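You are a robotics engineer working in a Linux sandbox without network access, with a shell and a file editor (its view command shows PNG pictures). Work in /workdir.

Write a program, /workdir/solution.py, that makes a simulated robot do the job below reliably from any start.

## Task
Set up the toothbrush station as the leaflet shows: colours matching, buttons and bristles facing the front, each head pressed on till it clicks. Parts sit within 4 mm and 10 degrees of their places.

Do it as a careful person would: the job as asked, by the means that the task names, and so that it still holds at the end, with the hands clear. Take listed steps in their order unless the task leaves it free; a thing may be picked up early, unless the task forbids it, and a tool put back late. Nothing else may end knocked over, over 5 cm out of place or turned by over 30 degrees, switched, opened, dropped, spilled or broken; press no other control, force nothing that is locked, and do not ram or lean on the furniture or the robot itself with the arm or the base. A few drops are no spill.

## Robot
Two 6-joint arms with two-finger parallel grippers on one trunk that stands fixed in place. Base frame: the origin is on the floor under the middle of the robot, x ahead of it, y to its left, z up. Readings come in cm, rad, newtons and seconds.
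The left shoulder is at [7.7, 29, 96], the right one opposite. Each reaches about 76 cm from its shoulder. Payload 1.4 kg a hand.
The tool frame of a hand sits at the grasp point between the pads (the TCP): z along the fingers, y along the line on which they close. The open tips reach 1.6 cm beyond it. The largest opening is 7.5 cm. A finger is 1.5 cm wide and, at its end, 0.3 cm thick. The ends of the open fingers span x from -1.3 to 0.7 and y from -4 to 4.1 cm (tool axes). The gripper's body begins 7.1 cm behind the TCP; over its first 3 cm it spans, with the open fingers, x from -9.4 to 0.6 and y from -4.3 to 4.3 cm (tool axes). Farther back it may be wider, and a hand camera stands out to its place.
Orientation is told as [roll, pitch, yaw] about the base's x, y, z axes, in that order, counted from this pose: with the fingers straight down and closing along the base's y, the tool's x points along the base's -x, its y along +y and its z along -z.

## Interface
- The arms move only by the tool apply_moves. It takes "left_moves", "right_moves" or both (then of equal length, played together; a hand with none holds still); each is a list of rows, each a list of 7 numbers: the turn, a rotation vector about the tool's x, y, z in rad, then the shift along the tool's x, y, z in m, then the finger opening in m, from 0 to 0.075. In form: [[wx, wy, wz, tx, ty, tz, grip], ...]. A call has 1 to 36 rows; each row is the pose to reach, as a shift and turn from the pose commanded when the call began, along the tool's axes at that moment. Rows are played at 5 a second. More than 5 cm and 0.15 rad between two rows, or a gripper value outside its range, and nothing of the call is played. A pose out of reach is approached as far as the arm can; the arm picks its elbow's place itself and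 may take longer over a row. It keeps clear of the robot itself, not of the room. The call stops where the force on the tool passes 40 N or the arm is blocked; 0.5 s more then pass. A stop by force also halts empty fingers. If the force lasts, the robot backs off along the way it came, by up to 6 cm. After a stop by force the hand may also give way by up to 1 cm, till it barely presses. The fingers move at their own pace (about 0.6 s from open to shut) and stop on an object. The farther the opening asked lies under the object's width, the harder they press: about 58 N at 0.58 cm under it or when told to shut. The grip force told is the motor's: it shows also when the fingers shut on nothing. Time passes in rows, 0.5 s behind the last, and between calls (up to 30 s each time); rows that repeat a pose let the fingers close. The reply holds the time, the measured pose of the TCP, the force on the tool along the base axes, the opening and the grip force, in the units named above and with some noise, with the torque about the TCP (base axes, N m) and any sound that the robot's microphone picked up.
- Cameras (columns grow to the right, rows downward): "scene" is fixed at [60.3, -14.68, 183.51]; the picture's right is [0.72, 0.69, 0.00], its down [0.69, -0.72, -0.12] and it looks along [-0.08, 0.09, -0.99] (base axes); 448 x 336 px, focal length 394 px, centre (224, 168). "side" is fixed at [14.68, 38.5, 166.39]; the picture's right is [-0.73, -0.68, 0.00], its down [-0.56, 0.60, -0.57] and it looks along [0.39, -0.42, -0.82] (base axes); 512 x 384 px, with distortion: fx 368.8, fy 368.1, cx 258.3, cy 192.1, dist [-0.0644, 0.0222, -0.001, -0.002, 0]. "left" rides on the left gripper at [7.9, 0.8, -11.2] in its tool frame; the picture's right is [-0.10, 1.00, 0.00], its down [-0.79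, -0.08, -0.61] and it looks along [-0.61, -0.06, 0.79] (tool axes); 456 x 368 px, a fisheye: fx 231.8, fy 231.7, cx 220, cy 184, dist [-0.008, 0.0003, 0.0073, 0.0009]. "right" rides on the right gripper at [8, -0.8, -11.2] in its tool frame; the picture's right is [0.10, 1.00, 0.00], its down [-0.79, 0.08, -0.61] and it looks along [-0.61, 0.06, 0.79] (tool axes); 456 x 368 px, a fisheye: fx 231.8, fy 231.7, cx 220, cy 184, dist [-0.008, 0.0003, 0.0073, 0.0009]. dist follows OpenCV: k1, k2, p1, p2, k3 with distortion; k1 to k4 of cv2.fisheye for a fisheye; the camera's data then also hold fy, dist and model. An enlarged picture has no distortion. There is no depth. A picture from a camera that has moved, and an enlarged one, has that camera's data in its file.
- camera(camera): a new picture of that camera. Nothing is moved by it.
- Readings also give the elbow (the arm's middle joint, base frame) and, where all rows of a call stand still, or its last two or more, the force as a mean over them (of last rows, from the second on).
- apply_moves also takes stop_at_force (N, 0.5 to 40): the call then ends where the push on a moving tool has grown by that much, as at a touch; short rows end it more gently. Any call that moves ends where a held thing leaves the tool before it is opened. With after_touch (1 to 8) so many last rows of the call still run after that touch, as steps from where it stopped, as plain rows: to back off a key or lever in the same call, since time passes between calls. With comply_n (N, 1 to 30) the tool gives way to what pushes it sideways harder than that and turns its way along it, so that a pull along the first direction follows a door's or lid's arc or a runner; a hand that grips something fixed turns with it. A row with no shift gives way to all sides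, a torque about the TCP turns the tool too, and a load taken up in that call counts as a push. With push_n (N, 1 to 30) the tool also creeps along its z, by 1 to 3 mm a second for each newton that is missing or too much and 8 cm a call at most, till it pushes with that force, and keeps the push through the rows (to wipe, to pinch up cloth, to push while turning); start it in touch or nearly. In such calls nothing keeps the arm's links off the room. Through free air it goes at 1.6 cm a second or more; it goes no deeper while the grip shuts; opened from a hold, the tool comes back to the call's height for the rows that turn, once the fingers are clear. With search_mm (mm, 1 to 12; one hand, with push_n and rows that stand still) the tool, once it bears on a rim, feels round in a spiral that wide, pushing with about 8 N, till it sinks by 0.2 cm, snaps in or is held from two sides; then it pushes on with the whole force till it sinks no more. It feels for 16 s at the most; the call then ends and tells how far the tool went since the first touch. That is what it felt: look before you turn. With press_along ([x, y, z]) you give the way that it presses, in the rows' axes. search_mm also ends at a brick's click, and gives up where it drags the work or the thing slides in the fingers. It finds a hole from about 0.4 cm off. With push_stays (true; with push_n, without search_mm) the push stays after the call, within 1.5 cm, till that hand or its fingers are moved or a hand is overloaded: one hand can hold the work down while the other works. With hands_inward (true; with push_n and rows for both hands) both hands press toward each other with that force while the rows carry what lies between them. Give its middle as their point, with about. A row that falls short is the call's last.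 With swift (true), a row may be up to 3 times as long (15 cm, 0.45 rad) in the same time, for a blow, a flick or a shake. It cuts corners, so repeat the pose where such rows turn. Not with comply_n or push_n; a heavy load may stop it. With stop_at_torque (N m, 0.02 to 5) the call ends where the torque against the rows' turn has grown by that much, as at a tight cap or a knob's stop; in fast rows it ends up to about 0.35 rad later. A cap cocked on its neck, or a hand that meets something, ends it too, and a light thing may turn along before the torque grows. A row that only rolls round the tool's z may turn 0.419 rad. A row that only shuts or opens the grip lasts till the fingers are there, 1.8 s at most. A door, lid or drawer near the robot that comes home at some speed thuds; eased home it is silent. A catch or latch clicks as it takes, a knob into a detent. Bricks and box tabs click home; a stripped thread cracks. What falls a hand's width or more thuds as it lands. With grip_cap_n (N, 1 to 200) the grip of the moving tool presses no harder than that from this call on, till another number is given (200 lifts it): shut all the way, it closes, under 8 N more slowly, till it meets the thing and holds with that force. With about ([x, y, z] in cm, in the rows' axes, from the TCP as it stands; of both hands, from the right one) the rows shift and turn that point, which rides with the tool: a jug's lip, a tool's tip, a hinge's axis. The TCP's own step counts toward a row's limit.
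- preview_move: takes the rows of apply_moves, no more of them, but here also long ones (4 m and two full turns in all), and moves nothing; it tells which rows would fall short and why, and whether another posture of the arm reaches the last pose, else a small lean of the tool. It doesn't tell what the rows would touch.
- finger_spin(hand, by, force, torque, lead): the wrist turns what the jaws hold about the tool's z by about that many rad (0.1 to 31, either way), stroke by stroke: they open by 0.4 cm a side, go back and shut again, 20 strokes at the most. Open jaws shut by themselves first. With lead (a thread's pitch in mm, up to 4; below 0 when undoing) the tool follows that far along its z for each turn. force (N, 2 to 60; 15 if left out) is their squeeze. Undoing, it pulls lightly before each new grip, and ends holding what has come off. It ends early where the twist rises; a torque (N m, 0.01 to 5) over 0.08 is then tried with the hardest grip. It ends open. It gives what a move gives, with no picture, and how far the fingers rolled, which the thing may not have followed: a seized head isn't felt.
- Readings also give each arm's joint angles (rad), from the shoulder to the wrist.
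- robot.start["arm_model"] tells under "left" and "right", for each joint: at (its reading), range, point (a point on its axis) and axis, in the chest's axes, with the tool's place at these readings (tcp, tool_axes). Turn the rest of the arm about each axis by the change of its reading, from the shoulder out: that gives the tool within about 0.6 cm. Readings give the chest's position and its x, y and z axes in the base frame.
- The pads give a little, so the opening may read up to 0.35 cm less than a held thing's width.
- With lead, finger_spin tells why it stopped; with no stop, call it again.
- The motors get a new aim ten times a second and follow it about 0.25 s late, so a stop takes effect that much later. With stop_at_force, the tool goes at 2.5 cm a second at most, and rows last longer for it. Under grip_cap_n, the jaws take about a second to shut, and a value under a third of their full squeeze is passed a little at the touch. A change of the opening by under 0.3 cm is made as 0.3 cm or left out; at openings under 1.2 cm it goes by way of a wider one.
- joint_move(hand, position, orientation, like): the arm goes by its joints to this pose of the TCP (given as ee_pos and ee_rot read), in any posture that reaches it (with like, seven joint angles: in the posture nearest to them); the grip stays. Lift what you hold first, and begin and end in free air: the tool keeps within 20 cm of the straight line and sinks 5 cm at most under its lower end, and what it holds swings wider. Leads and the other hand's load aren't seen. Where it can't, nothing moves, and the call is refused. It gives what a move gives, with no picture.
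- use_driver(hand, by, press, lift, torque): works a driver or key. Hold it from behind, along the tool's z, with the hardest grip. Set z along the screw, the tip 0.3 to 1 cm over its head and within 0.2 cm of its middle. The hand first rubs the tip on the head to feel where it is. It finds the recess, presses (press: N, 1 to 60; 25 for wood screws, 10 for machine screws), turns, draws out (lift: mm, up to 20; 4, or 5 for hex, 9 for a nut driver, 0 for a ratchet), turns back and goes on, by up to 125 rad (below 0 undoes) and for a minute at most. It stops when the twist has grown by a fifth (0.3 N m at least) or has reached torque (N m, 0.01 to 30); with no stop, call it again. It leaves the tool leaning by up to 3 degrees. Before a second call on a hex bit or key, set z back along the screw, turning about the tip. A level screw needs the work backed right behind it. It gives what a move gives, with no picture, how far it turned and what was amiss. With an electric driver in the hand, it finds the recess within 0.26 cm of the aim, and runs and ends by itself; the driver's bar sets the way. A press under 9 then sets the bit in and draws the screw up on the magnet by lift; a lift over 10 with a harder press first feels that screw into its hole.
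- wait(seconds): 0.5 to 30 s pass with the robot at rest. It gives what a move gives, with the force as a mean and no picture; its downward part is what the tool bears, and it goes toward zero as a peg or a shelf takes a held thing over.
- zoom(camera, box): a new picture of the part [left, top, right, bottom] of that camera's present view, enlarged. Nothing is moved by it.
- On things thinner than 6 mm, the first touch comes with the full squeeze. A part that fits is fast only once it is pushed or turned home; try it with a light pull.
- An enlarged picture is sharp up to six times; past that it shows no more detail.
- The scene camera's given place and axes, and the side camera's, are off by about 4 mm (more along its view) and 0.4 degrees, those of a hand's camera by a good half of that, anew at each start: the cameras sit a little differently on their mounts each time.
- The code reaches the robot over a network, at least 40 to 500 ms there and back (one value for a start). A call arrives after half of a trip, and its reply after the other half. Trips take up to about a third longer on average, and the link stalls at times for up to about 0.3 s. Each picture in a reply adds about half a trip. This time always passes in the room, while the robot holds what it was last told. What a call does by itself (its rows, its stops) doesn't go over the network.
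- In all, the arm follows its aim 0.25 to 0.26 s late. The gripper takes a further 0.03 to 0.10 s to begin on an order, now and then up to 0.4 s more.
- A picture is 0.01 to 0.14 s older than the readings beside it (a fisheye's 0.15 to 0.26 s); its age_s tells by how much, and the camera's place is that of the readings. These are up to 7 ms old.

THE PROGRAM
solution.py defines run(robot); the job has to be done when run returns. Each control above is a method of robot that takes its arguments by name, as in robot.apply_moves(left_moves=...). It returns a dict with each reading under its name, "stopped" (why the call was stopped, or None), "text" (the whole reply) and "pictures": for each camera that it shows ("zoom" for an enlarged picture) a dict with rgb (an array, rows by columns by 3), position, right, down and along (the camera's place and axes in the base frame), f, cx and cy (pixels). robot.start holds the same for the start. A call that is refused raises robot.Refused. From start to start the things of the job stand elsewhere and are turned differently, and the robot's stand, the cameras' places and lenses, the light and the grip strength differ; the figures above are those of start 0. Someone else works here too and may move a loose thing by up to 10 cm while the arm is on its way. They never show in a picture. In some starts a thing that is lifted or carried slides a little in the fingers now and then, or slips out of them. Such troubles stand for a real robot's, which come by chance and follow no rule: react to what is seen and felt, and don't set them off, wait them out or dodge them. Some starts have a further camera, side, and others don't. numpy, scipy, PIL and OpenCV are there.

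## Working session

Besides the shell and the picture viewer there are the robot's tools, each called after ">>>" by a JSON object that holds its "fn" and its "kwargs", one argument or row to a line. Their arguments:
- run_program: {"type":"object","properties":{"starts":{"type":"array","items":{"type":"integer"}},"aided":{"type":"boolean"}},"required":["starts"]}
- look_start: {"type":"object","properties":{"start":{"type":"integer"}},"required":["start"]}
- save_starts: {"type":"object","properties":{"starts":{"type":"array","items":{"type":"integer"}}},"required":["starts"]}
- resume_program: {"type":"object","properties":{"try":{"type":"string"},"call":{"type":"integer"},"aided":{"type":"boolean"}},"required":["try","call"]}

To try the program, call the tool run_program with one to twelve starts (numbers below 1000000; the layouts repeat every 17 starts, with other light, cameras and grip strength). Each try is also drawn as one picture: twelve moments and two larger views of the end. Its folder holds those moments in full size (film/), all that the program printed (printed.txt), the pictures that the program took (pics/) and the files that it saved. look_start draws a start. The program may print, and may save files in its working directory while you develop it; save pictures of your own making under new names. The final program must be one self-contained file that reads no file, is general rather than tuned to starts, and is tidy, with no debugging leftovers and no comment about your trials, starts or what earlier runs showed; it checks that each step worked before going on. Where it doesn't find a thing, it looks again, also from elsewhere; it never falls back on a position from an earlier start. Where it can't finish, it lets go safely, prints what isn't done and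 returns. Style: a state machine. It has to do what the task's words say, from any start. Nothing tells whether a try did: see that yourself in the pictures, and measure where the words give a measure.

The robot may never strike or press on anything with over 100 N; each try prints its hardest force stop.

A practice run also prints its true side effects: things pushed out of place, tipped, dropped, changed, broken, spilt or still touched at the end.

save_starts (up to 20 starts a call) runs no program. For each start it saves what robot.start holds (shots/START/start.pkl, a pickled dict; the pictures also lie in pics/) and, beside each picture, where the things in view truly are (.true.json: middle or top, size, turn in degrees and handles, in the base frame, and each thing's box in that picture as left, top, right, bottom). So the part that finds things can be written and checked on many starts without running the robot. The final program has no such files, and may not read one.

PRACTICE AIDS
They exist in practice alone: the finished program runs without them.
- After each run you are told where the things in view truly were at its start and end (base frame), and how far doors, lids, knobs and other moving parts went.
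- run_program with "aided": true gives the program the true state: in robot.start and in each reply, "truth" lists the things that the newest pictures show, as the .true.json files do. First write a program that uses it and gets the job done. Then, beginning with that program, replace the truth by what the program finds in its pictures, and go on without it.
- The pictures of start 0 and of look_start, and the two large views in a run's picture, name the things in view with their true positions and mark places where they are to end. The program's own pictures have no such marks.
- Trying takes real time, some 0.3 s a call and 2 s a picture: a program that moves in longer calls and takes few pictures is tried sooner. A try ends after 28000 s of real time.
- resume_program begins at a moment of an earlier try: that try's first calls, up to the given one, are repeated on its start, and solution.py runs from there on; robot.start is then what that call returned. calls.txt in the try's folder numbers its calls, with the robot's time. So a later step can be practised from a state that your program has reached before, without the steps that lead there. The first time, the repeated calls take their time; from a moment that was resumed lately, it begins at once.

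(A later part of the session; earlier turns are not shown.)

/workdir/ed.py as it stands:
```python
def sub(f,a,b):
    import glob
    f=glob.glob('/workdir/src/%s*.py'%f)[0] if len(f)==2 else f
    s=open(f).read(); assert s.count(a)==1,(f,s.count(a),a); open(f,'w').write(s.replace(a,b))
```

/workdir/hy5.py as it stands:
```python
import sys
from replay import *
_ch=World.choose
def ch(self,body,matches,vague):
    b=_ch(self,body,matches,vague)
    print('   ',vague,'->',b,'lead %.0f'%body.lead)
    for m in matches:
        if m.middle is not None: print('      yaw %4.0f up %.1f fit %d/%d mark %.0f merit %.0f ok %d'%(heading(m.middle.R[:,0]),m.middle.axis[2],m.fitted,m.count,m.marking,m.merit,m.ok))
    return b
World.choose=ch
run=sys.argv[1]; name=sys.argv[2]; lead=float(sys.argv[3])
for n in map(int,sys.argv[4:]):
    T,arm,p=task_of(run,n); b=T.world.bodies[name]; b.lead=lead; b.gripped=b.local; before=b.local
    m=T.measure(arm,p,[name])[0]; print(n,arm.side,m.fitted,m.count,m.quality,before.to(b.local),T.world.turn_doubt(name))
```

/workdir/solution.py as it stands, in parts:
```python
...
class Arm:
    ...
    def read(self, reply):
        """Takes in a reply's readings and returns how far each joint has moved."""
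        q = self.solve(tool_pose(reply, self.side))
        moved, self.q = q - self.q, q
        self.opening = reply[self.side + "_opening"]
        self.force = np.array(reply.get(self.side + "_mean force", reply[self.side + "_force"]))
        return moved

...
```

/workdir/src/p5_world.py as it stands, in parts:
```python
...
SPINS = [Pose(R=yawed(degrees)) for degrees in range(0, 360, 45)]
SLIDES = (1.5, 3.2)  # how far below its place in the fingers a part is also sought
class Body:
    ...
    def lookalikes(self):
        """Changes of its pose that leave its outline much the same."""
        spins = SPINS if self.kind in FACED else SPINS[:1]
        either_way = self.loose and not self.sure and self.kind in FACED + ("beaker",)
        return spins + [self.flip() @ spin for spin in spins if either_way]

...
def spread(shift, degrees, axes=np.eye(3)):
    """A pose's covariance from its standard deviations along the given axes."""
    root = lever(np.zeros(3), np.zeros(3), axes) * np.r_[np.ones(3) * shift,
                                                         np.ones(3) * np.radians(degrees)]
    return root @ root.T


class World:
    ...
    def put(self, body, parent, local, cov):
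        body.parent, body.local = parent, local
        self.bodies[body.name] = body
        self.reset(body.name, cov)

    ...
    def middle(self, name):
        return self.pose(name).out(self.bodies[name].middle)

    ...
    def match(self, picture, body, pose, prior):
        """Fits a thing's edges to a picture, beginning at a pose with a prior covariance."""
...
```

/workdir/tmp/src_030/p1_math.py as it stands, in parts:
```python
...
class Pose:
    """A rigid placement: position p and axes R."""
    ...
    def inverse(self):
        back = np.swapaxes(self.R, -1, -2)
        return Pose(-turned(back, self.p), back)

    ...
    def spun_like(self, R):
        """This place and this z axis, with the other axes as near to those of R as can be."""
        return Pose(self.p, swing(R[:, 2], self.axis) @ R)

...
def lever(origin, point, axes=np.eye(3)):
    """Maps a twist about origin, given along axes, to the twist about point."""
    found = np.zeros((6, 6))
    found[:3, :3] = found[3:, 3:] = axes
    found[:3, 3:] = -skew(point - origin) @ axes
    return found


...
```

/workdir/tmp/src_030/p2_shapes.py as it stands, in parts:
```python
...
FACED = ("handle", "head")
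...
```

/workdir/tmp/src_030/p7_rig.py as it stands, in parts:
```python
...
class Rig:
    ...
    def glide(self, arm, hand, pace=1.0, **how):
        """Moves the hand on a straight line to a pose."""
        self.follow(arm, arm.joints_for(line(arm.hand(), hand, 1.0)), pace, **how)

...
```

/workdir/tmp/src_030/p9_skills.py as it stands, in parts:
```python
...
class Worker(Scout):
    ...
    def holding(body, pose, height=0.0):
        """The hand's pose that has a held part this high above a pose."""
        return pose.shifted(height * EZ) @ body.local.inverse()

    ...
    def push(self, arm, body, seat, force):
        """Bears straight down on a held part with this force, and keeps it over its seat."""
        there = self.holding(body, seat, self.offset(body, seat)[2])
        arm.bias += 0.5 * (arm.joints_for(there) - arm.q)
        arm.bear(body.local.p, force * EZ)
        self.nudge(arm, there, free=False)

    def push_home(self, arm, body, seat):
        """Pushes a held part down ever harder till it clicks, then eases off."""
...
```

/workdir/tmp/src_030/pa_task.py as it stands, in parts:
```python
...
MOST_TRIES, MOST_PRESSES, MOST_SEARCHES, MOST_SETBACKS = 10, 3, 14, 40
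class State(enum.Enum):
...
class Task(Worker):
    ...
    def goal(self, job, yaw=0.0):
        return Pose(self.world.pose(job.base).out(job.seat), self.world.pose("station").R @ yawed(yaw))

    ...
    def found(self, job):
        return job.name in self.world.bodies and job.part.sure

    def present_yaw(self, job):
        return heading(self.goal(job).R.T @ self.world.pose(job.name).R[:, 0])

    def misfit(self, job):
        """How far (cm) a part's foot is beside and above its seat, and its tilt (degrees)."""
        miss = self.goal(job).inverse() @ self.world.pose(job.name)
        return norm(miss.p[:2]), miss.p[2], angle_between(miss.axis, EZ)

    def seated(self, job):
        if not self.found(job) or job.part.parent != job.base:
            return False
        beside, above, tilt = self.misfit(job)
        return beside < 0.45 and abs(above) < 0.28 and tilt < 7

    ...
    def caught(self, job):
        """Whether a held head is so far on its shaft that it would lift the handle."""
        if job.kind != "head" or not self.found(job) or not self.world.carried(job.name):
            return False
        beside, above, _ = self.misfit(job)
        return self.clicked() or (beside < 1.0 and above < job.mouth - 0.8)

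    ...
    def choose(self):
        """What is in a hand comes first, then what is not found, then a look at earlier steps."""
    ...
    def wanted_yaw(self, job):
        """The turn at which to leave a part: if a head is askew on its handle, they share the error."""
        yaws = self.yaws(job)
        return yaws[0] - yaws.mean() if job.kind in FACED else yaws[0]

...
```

```bash
cd /workdir && python3 - <<'E'
from ed import sub
sub('p5','''        if jump is not None and (found.quality < 0.85 or vague):
            axes = lever(pose.p, pose.p, self.pose(body.parent).R)
            changes = [Pose(), Pose()] + (body.lookalikes() if vague else [Pose()])
            if body.parent in self.arms:
                changes += [body.local.inverse() @ body.gripped.spun_like(body.local.R)]
                changes += [Pose(-slid * pose.R[2]) for slid in SLIDES if slid < body.middle[2]]
            matches = [found] + [self.match(picture, body, pose @ change, prior + axes @ jump @ axes.T)
                                 for change in changes[1:]]
            leader = max(range(len(matches)), key=lambda k: (matches[k].count > 0, matches[k].merit))
            for spin in SPINS[1:] if body.kind in FACED and matches[leader].quality > 0.5 else ():
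                turned_round = matches[leader].middle @ Pose(-body.middle) @ spin
                matches.append(self.match(picture, body, turned_round, spread(0.05, [1, 1, 15], turned_round.R)))
                changes.append(changes[leader] @ spin)
            best = self.choose(body, matches, vague)
''','''        if jump is not None and (found.quality < 0.85 or vague):
            axes = lever(pose.p, pose.p, self.pose(body.parent).R)
            changes, matches = self.rivals(picture, body, found, prior + axes @ jump @ axes.T, vague)
            best = self.choose(body, matches, vague)
''')
sub('p5','''    def bristles_turn(self''','''    def rivals(self, picture, body, found, prior, vague):
        """The match found and others, each with the change of the thing's pose that it began from: sought
        farther off, slid in the fingers, and, where the best of these lies, facing other ways."""
        pose = self.pose(body.name)
        changes = [Pose(), Pose()] + (body.lookalikes() if vague else [Pose()])
        if body.parent in self.arms:
            changes += [body.local.inverse() @ body.gripped.spun_like(body.local.R)]
            changes += [Pose(-slid * pose.R[2]) for slid in SLIDES if slid < body.middle[2]]
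        matches = [found] + [self.match(picture, body, pose @ change, prior) for change in changes[1:]]
        change, best = max(zip(changes, matches), key=lambda pair: (pair[1].quality > 0.5, pair[1].merit))
        if best.quality > 0.5 and body.kind in FACED and (vague or body.kind == "head" or best.marking < 0):
            for spin in SPINS[1:]:
                spun = best.middle @ Pose(-body.middle) @ spin
                changes.append(change @ spin)
                matches.append(self.match(picture, body, spun, spread(0.05, [1, 1, 15], spun.R)))
        return changes, matches

    def bristles_turn(self''')
sub('p5','''        self.middle, self.information, self.pull = middle, information, pull
''','''        self.middle, self.information, self.pull, self.marking = middle, information, pull, marking
''')
sub('pa','''MOST_TRIES, MOST_PRESSES, MOST_SEARCHES, MOST_SETBACKS = 10, 3, 14, 40''','''MOST_TRIES, MOST_SEARCHES, MOST_SETBACKS = 10, 14, 40''')
sub('pa','''self.tries = self.presses = self.searches''','''self.tries = self.searches''')
sub('pa','''            return self.seated(job) and (not job.click_due or job.presses >= MOST_PRESSES)
''','''            return self.seated(job)
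''')
sub('pa','''        self.job.presses += 1
        self.push_home(self.arm, self.job.part, self.goal(self.job))''','''        self.push_home(self.arm, self.job.part, self.goal(self.job, self.yaw))''')
sub('pa','''        if in_place or self.caught(job):
''','''        if in_place:
''')
sub('pa','''        """Turns a part where it is. A head is borne down on meanwhile, so that its handle stays put."""
        job, arm, is_head = self.job, self.arm, self.job.kind == "head"
        self.yaw, self.cameras = self.wanted_yaw(job), [arm]
        if is_head:
            self.push(arm, job.part, self.goal(job, self.present_yaw(job)), 10)
        there = self.holding(job.part, self.goal(job, self.yaw), self.misfit(job)[1] + 0.1 * (not is_head))
        self.glide(arm, there, 0.4, free=not is_head)
        return State.PRESS if is_head else State.INSERT
''','''        """Turns a part where it is."""
        job, arm = self.job, self.arm
        self.yaw, self.cameras = self.wanted_yaw(job), [arm]
        self.glide(arm, self.holding(job.part, self.goal(job, self.yaw), self.misfit(job)[1] + 0.1), 0.4)
        return State.INSERT
''')
E
grep -n -B1 -A8 'def done\|def seated\|def release' src/pa_task.py; python3 hy5.py 30:84 'yellow handle' 26 113 | tail -1;  python3 hy5.py 30:84 'head for the yellow handle' 0 34 | tail -1; python3 hy5.py 30:84 'head for the yellow handle' 33 110 112 114 138 | grep -v '^      '
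```

```text
100-
101:    def seated(self, job):
102-        if not self.found(job) or job.part.parent != job.base:
103-            return False
104-        beside, above, tilt = self.misfit(job)
105-        return beside < 0.45 and abs(above) < 0.28 and tilt < 7
106-
107-    def yaws(self, job):
108-        """The turns from the front of a handle and of the head that is clicked on it and turns with it."""
109-        heads = [other for other in self.jobs if other.kind == "head" and other.base == job.name]
--
112-
113:    def done(self, job):
114-        if job.kind != "handle" or not self.seated(job):
115-            return self.seated(job)
116-        return abs(self.yaws(job)).max() < 6 or abs(self.yaws(job).mean()) < 2.5
117-
118-    def engaged(self, job):
119-        """Whether a part is in its socket or on its shaft."""
120-        beside, above, tilt = self.misfit(job)
121-        return beside < 0.35 and above < job.mouth - 0.4 and tilt < 12
--
353-
354:    def release(self):
355-        """Lets the part go on its seat, and looks how it sits. A head that has not clicked sits higher."""
356-        job, part = self.job, self.job.part
357-        proud = job.click_due = job.click_due and not self.clicked()
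358-        rest = self.goal(job, self.present_yaw(job)).shifted(0.5 * proud * EZ)
359-        play = 0.08 if job.base == "station" else 0.03
360-        self.let_go(self.arm, part, job.base, rest,
361-                    spread([play, play, 0.06 + 0.3 * proud], [0.5, 0.5, 20 if proud else 2.5]))
362-        self.unsettle(job.base)
113 right 49 71 0.6901408450704225 [ 0.07 -0.48  0.03 -0.03 -0.   -0.  ] [0.26 0.26 6.94]
34 right 101 101 1.0 [ 0.15  0.14 -0.09  0.01 -0.03  3.1 ] [0.98 0.39 1.89]
    False -> 6 lead 33
110 right 108 128 0.84375 [ 0.05 -0.19 -0.   -0.01  0.01 -3.04] [0.35 0.33 0.85]
    False -> 9 lead 33
112 right 98 116 0.8448275862068966 [-0.36 -0.07  0.37 -1.29 -0.04  2.83] [0.41 0.39 3.59]
    False -> 9 lead 33
114 left 56 61 0.9180327868852459 [ 0.52 -0.04 -0.46  1.29  0.08 -2.86] [0.36 0.8  3.31]
    False -> 8 lead 33
138 right 161 173 0.930635838150289 [ 0.01  0.06 -0.03 -0.03 -0.   -1.75] [0.46 0.34 1.44]
```

```bash
cd /workdir && python3 build.py dev.py x5.py && wc -l solution.py && python3 -c "import ast;ast.parse(open('solution.py').read())" && cat build.py && cat x5.py && ls runs | tail -20
```

```text
2796 solution.py
import sys,glob
files=sorted(glob.glob('/workdir/src/p*.py'))+sys.argv[1:]
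open('/workdir/solution.py','w').write(''.join(open(f).read().rstrip('\n')+'\n\n' for f in files).rstrip('\n')+'\n')
MOST_SETBACKS=14
028_start75
028_start76
028_start77
028_start78
029_start68
029_start73
029_start76
029_start77
030_start79
030_start80
030_start81
030_start82
030_start83
030_start84
030_start85
030_start86
030_start87
030_start88
030_start89
030_start90
```

```bash
cd /workdir && cat src/pa_task.py
```

```text
# ---------------------------------------------------------------------- task

HOVER = 1.3
RETRY_OFFSETS = [(0, 0, 0), (0, 0, 0), (0.15, 0, 0), (-0.15, 0, 0), (0, 0.15, 0), (0, -0.15, 0)]
MOST_TRIES, MOST_SEARCHES, MOST_SETBACKS = 10, 14, 40


class State(enum.Enum):
    SURVEY = enum.auto()
    CHOOSE = enum.auto()
    SEARCH = enum.auto()
    PLAN = enum.auto()
    FETCH = enum.auto()
    TWIST = enum.auto()
    STAGE = enum.auto()
    CARRY = enum.auto()
    ALIGN = enum.auto()
    INSERT = enum.auto()
    PRESS = enum.auto()
    RELEASE = enum.auto()
    REVIEW = enum.auto()
    RECOVER = enum.auto()
    FINISH = enum.auto()
    END = enum.auto()


class Job:
    """A part and its seat, a point in the axes of its base. The part is free of the base from the
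    height clear above the seat, and is guided by it below the height mouth."""

    def __init__(self, name, kind, colour, base, seat, clear, mouth):
        self.part = Body(name, kind, PART_SHAPES[kind](colour), colour)
        self.name, self.kind, self.base, self.seat = name, kind, base, seat
        self.clear, self.mouth = clear, mouth
        self.turn_cost = np.where((YAWS == 0) | (kind not in FACED), 0,
                                  6 + 0.05 * abs(YAWS) if kind == "handle" else np.inf)
        self.tries = self.searches = self.snags = 0
        self.checked, self.last_seen, self.click_due = True, None, kind == "head"


def leaflet_steps(socket_colours):
    """The jobs in the leaflet's order: handles, rings, heads, timer, beaker."""
    def in_station(name, kind, colour, hole):
        return Job(name, kind, colour, "station", hole - WELL_DEPTH * EZ, WELL_DEPTH + 0.1, WELL_DEPTH + 0.1)

    def on_handle(kind, own_colour, colour, seat, mouth):
        return Job("%s for the %s handle" % (kind, colour), kind, own_colour, colour + " handle", seat * EZ,
                   SHAFT_TIP - seat, mouth - seat)
    return [[in_station(c + " handle", "handle", c, hole) for c, hole in zip(socket_colours, SOCKETS)],
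            [on_handle("ring", c, c, SHOULDER, COLLAR_TOP) for c in socket_colours],
            [on_handle("head", "pale", c, COLLAR_TOP, SHAFT_TIP) for c in socket_colours],
            [in_station("timer", "timer", "purple", WELLS["timer"])],
            [in_station("beaker", "beaker", "blue", WELLS["beaker"])]]


class Task(Worker):
    """The state machine. Each state is a method that returns the next state; a setback in any
    of them leads to RECOVER."""

    def __init__(self, robot):
        super().__init__(robot)
        self.steps, self.jobs, self.reviewed = [], [], False
        self.job = self.arm = self.grasp = self.stopover = None
        self.yaw, self.cameras, self.misses, self.setbacks = 0, [], 0, 0

    def run(self):
        state = State.SURVEY
        while state is not State.END:
            try:
                state = getattr(self, state.name.lower())()
            except Setback as setback:
                print("Setback:", setback)
                self.setbacks += 1
                state = State.RECOVER if self.setbacks < MOST_SETBACKS + 3 else State.END
        left = [job.name for job in self.jobs if not self.done(job) or job.click_due
                or (job.kind in FACED and abs(self.present_yaw(job)) > 10)] if self.jobs else ["everything"]
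        print("Not done: " + ", ".join(left) if left else "The station is set up.")

    # ---- how things stand

    def goal(self, job, yaw=0.0):
        return Pose(self.world.pose(job.base).out(job.seat), self.world.pose("station").R @ yawed(yaw))

    def goal_costs(self, job):
        if job.base not in self.world.bodies:
            return []
        return self.planner.goal_costs(job.part, self.goal(job), job.turn_cost, job.clear + HOVER)

    def found(self, job):
        return job.name in self.world.bodies and job.part.sure

    def present_yaw(self, job):
        return heading(self.goal(job).R.T @ self.world.pose(job.name).R[:, 0])

    def misfit(self, job):
        """How far (cm) a part's foot is beside and above its seat, and its tilt (degrees)."""
        miss = self.goal(job).inverse() @ self.world.pose(job.name)
        return norm(miss.p[:2]), miss.p[2], angle_between(miss.axis, EZ)

    def seated(self, job):
        if not self.found(job) or job.part.parent != job.base:
            return False
        beside, above, tilt = self.misfit(job)
        return beside < 0.45 and abs(above) < 0.28 and tilt < 7

    def yaws(self, job):
        """The turns from the front of a handle and of the head that is clicked on it and turns with it."""
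        heads = [other for other in self.jobs if other.kind == "head" and other.base == job.name]
        yaws = np.array([self.present_yaw(each) for each in [job] + list(filter(self.seated, heads))])
        return yaws[abs(yaws - yaws[0]) < 20]

    def done(self, job):
        if job.kind != "handle" or not self.seated(job):
            return self.seated(job)
        return abs(self.yaws(job)).max() < 6 or abs(self.yaws(job).mean()) < 2.5

    def engaged(self, job):
        """Whether a part is in its socket or on its shaft."""
        beside, above, tilt = self.misfit(job)
        return beside < 0.35 and above < job.mouth - 0.4 and tilt < 12

    def caught(self, job):
        """Whether a held head is so far on its shaft that it would lift the handle."""
        if job.kind != "head" or not self.found(job) or not self.world.carried(job.name):
            return False
        beside, above, _ = self.misfit(job)
        return self.clicked() or (beside < 1.0 and above < job.mouth - 0.8)

    def lose(self, job):
        job.last_seen = self.world.middle(job.name)
        self.world.forget(job.name)

    # ---- finding

    def survey(self):
        if not self.find_station():
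            return State.FINISH
        self.go_round(ROUND)
        self.map_table()
        self.steps = leaflet_steps(self.world.bodies["station"].colour)
        self.jobs = sum(self.steps, [])
        for job in sorted(self.jobs, key=lambda job: -WIDTH[job.kind]):
            self.spot(job.part)
        return State.CHOOSE

    def choose(self):
        """What is in a hand comes first, then what is not found, then a look at earlier steps."""
        due = self.due()
        for self.arm in self.arms.values():
            load = self.planner.load(self.arm)
            if load:
                self.job = next(job for job in self.jobs if job.part is load)
                return State.CARRY if self.job in due and self.grips(self.arm, load) else State.STAGE
        lacking = [job for job in self.jobs if not (self.found(job) and self.plausible(job.part))]
        if lacking:
            self.job = min(lacking, key=lambda job: job.name not in self.world.bodies)
            return State.SEARCH
        for job in self.jobs:
            job.last_seen = self.world.middle(job.name)
            job.checked &= bool(due) or self.reviewed
        self.reviewed = not due
        self.job = next((job for job in self.jobs if not job.checked), None)
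        return State.REVIEW if self.job else State.PLAN if due else State.FINISH

    def due(self):
        """The open jobs of the first step that is not done."""
        for step in self.steps:
            if not all(self.done(job) for job in step):
                return [job for job in step if not self.done(job) and job.base in self.world.bodies]
        return []

    def search(self):
        """Makes sure of a part. If it is not where it seemed, looks at its seat and round about."""
        job, world = self.job, self.world
        if job.name in world.bodies:
            if self.examine(job.name):
                job.searches, job.checked = 0, True
                return State.CHOOSE
            self.dismiss(job)
        job.searches += 1
        if job.searches > MOST_SEARCHES:
            return State.FINISH
        phase, was_seen = job.searches % 4, job.last_seen is not None
        if phase == 1 and was_seen and job.base in world.bodies and norm(job.last_seen - self.goal(job).p) < 14:
            job.part.sure = False
            world.put(job.part, job.base, world.pose(job.base).inverse() @ self.goal(job), RATTLE)
            return State.SEARCH
        if phase % 2 == 0 or not self.album:
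            if was_seen and phase:
                self.go_about(job.last_seen, 0.03 * job.searches)
            else:
                self.go_round(ROUND + OUTSKIRTS, 0.01 * job.searches)
        self.spot(job.part, on_fixtures=job.searches > 4 and phase > 1)
        return State.CHOOSE

    def dismiss(self, job):
        """Gives up the place where a part seemed to be."""
        self.mirages.setdefault(job.name, []).append(self.world.pose(job.name) @ Pose(job.part.middle))
        self.world.forget(job.name)

    def review(self):
        """Looks once more at a part that is in place."""
        self.examine(self.job.name)
        self.job.checked = True
        return State.CHOOSE

    # ---- moving a part

    def plan(self):
        """Chooses the next move: straight to a seat, by way of the table, or of a part in the way."""
        due = sorted(self.due(), key=self.rank)
        moves = ((job, self.planner.transfer(job.part, self.goal_costs(job), self.free_spots())) for job in due)
        chosen = next(((job, move) for job, move in moves if move), None) or self.way_out(due[0])
        if chosen:
            self.job, (self.arm, self.grasp, self.stopover) = chosen
            self.job.tries += 1
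        if any(job.tries > MOST_TRIES or job.snags > MOST_TRIES for job in self.jobs):
            return State.FINISH
        return State.FETCH if chosen else State.CHOOSE

    def rank(self, job):
        """What was begun comes first, then what is nearest, so that no part passes over its like."""
        x, y, _ = self.world.pose("board").into(self.world.middle(job.name))
        return job.tries == 0, abs(y) if job.kind == "handle" else x

    def way_out(self, job):
        """For a job with no move: by turns looks at its part again, clears the way, and seeks it elsewhere."""
        job.snags += 1
        if job.snags % 4 == 0:
            self.dismiss(job)
        job.part.sure = job.snags % 4 > 1
        return self.clearing_move(job) if job.snags % 4 == 3 else None

    def clearing_move(self, job):
        """The nearest loose part's job, and a move that takes that part out of the way."""
        place, spots = self.world.middle(job.name), self.free_spots()
        loose = [other for other in self.jobs if other is not job and other.base == "station" and not self.done(other)]
        for other in sorted(loose, key=lambda other: norm(self.world.middle(other.name) - place)):
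            if norm(self.world.middle(other.name) - place) < 20:
                move = self.planner.transfer(other.part, self.goal_costs(other), spots[norm(spots - place) > 22], True)
                if move:
                    return other, move
        return None

    def fetch(self):
        """Takes a part. One that is in place already and needs only a push or a small turn stays there."""
        job, arm = self.job, self.arm
        self.album, self.mirages, self.misses, self.sounds = [], {}, 0, ""
        in_place = (self.stopover is None and job.part.parent == job.base and self.engaged(job)
                    and abs(self.present_yaw(job)) < 20)
        self.take(arm, job.part, self.grasp)
        if in_place:
            return State.TWIST
        self.glide(arm, arm.hand().shifted(LIFT * EZ), 0.7)
        self.see(arm, [job.name], 2.0)
        if not self.grips(arm, job.part):
            raise Setback("the %s has slipped" % job.name)
        return State.CARRY if self.stopover is None else State.STAGE

    def twist(self):
        """Turns a part where it is."""
        job, arm = self.job, self.arm
        self.yaw, self.cameras = self.wanted_yaw(job), [arm]
        self.glide(arm, self.holding(job.part, self.goal(job, self.yaw), self.misfit(job)[1] + 0.1), 0.4)
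        return State.INSERT

    def wanted_yaw(self, job):
        """The turn at which to leave a part: if a head is askew on its handle, they share the error."""
        yaws = self.yaws(job)
        return yaws[0] - yaws.mean() if job.kind in FACED else yaws[0]

    def stage(self):
        job, stopover, self.stopover = self.job, self.stopover, None
        if stopover is None:
            self.grasp = job.part.local.inverse()
            stopover = self.planner.resting_place(self.arm, job.part, self.goal_costs(job), self.free_spots())
        if stopover is None:
            raise Setback("there is no place for the %s" % job.name)
        self.put_down(self.arm, job.part, stopover, self.grasp)
        return State.CHOOSE

    def carry(self):
        """Brings the part above its seat, and the other hand's camera to watch."""
        job, arm = self.job, self.arm
        costs = job.turn_cost + self.planner.stance_cost(
            arm, job.part, self.holding(job.part, self.goal(job, YAWS)), job.clear + HOVER)
        if self.misses >= len(RETRY_OFFSETS) or not np.isfinite(costs).any():
            return State.STAGE
        self.yaw = YAWS[costs.argmin()] + self.wanted_yaw(job) * (job.kind in FACED)
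        self.travel(arm, arm.joints_for(self.holding(job.part, self.goal(job, self.yaw), job.clear + HOVER)))
        watched = self.watch(arm, self.goal(job).p + (job.clear + 0.5) * EZ, [job.name, job.base])
        self.cameras = [arm] + [self.planner.other(arm)] * watched
        return State.ALIGN

    def sight(self):
        """Measures the part and its base with the cameras at hand. Returns the part's matches."""
        job, world = self.job, self.world
        points = np.vstack([star(self.goal(job).p + job.mouth * EZ, 3), world.pose(job.name).out(job.part.skin)])
        return [self.see(arm, [job.name, job.base], 0.5, points)[0] for arm in self.cameras]

    def align(self):
        """Brings the part over its seat as the cameras see it. A handle whose button does not show
        goes in as it is held, and is turned later."""
        job, arm = self.job, self.arm
        for _ in range(4):
            before = self.holding(job.part, self.goal(job, self.yaw), job.clear + HOVER - 0.3)
            facing, matches = self.present_yaw(job), self.sight()
            spun = wrapped(self.present_yaw(job) - facing)
            if job.kind == "handle" and abs(spun) > 10 and (self.misses > 1 or self.world.vague(job.part)):
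                self.yaw += spun
            after = self.holding(job.part, self.goal(job, self.yaw), job.clear + HOVER - 0.3)
            if not self.grips(arm, job.part) or job.base not in self.world.bodies:
                raise Setback("the %s has slipped" % job.name)
            change = before.to(after)
            if norm(change[3:]) > 0.25 or norm(change[:3]) > 2.5 or arm.leeway(arm.joints_for(after)) < -0.02:
                self.misses += 1
                return State.CARRY
            steady = norm(change[:3]) < 0.15 and norm(arm.hand().to(after)[:3]) < 0.4
            if steady and any(match.ok for match in matches):
                return State.INSERT
            self.glide(arm, after, 0.5)
        self.misses += 1
        return State.INSERT if any(match.ok for match in matches) else State.CARRY

    def insert(self):
        job, arm = self.job, self.arm
        seat = self.goal(job, self.yaw).shifted(RETRY_OFFSETS[self.misses % len(RETRY_OFFSETS)])
        if not self.engaged(job):
            if job.clear > job.mouth:
                self.glide(arm, self.holding(job.part, seat, job.mouth + 1.0), 0.4)
            self.aim_down(arm, job.part, seat, job.mouth)
        height = self.lower(arm, job.part, seat, job.mouth, -0.1)
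        if job.kind == "head" and height < job.mouth - 0.4:
            return State.PRESS
        if height < 0.5:
            return State.RELEASE
        self.misses += 1
        self.glide(arm, self.holding(job.part, seat, job.clear + HOVER), 0.4)
        self.unsettle(job.base)
        return State.ALIGN if self.misses < len(RETRY_OFFSETS) else State.STAGE

    def unsettle(self, base):
        """A handle that was touched may have moved in its socket."""
        for job in self.jobs:
            if job.name == base:
                job.checked = False
                self.world.loosen(base, spread([0.06, 0.06, 0], [0.2, 0.2, 1.5]))

    def press(self):
        self.push_home(self.arm, self.job.part, self.goal(self.job, self.yaw))
        return State.RELEASE

    def release(self):
        """Lets the part go on its seat, and looks how it sits. A head that has not clicked sits higher."""
        job, part = self.job, self.job.part
        proud = job.click_due = job.click_due and not self.clicked()
        rest = self.goal(job, self.present_yaw(job)).shifted(0.5 * proud * EZ)
        play = 0.08 if job.base == "station" else 0.03
        self.let_go(self.arm, part, job.base, rest,
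                    spread([play, play, 0.06 + 0.3 * proud], [0.5, 0.5, 20 if proud else 2.5]))
        self.unsettle(job.base)
        part.sure = any(match.ok for match in self.sight()) and part.sure
        return State.CHOOSE

    # ---- ending

    def recover(self):
        """Sees what the hands still hold, and takes them clear."""
        self.stopover = None
        if self.job and self.caught(self.job) and self.grips(self.arm, self.job.part):
            return State.RELEASE
        for arm in self.arms.values():
            self.stay(arm, 4)
            load = self.planner.load(arm)
            if load and arm.opening < 0.3:
                self.lose(next(job for job in self.jobs if job.part is load))
            if "station" in self.world.bodies:
                self.withdraw(arm)
            if arm.lead() > 1.2 and norm(arm.force) < 5:
                arm.anchor()
            if arm.opening < 0.3:
                self.set_grip(arm, 2.0)
        return State.FINISH if self.setbacks >= MOST_SETBACKS else State.CHOOSE if self.jobs else State.SURVEY

    def finish(self):
        """Puts down what is still held, and takes the hands away."""
        for arm in self.arms.values():
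            load = self.planner.load(arm)
            place = load and self.planner.resting_place(arm, load, [], self.free_spots())
            if place:
                self.put_down(arm, load, place, load.local.inverse())
            self.park(arm)
        return State.END


def run(robot):
    Task(robot).run()
```

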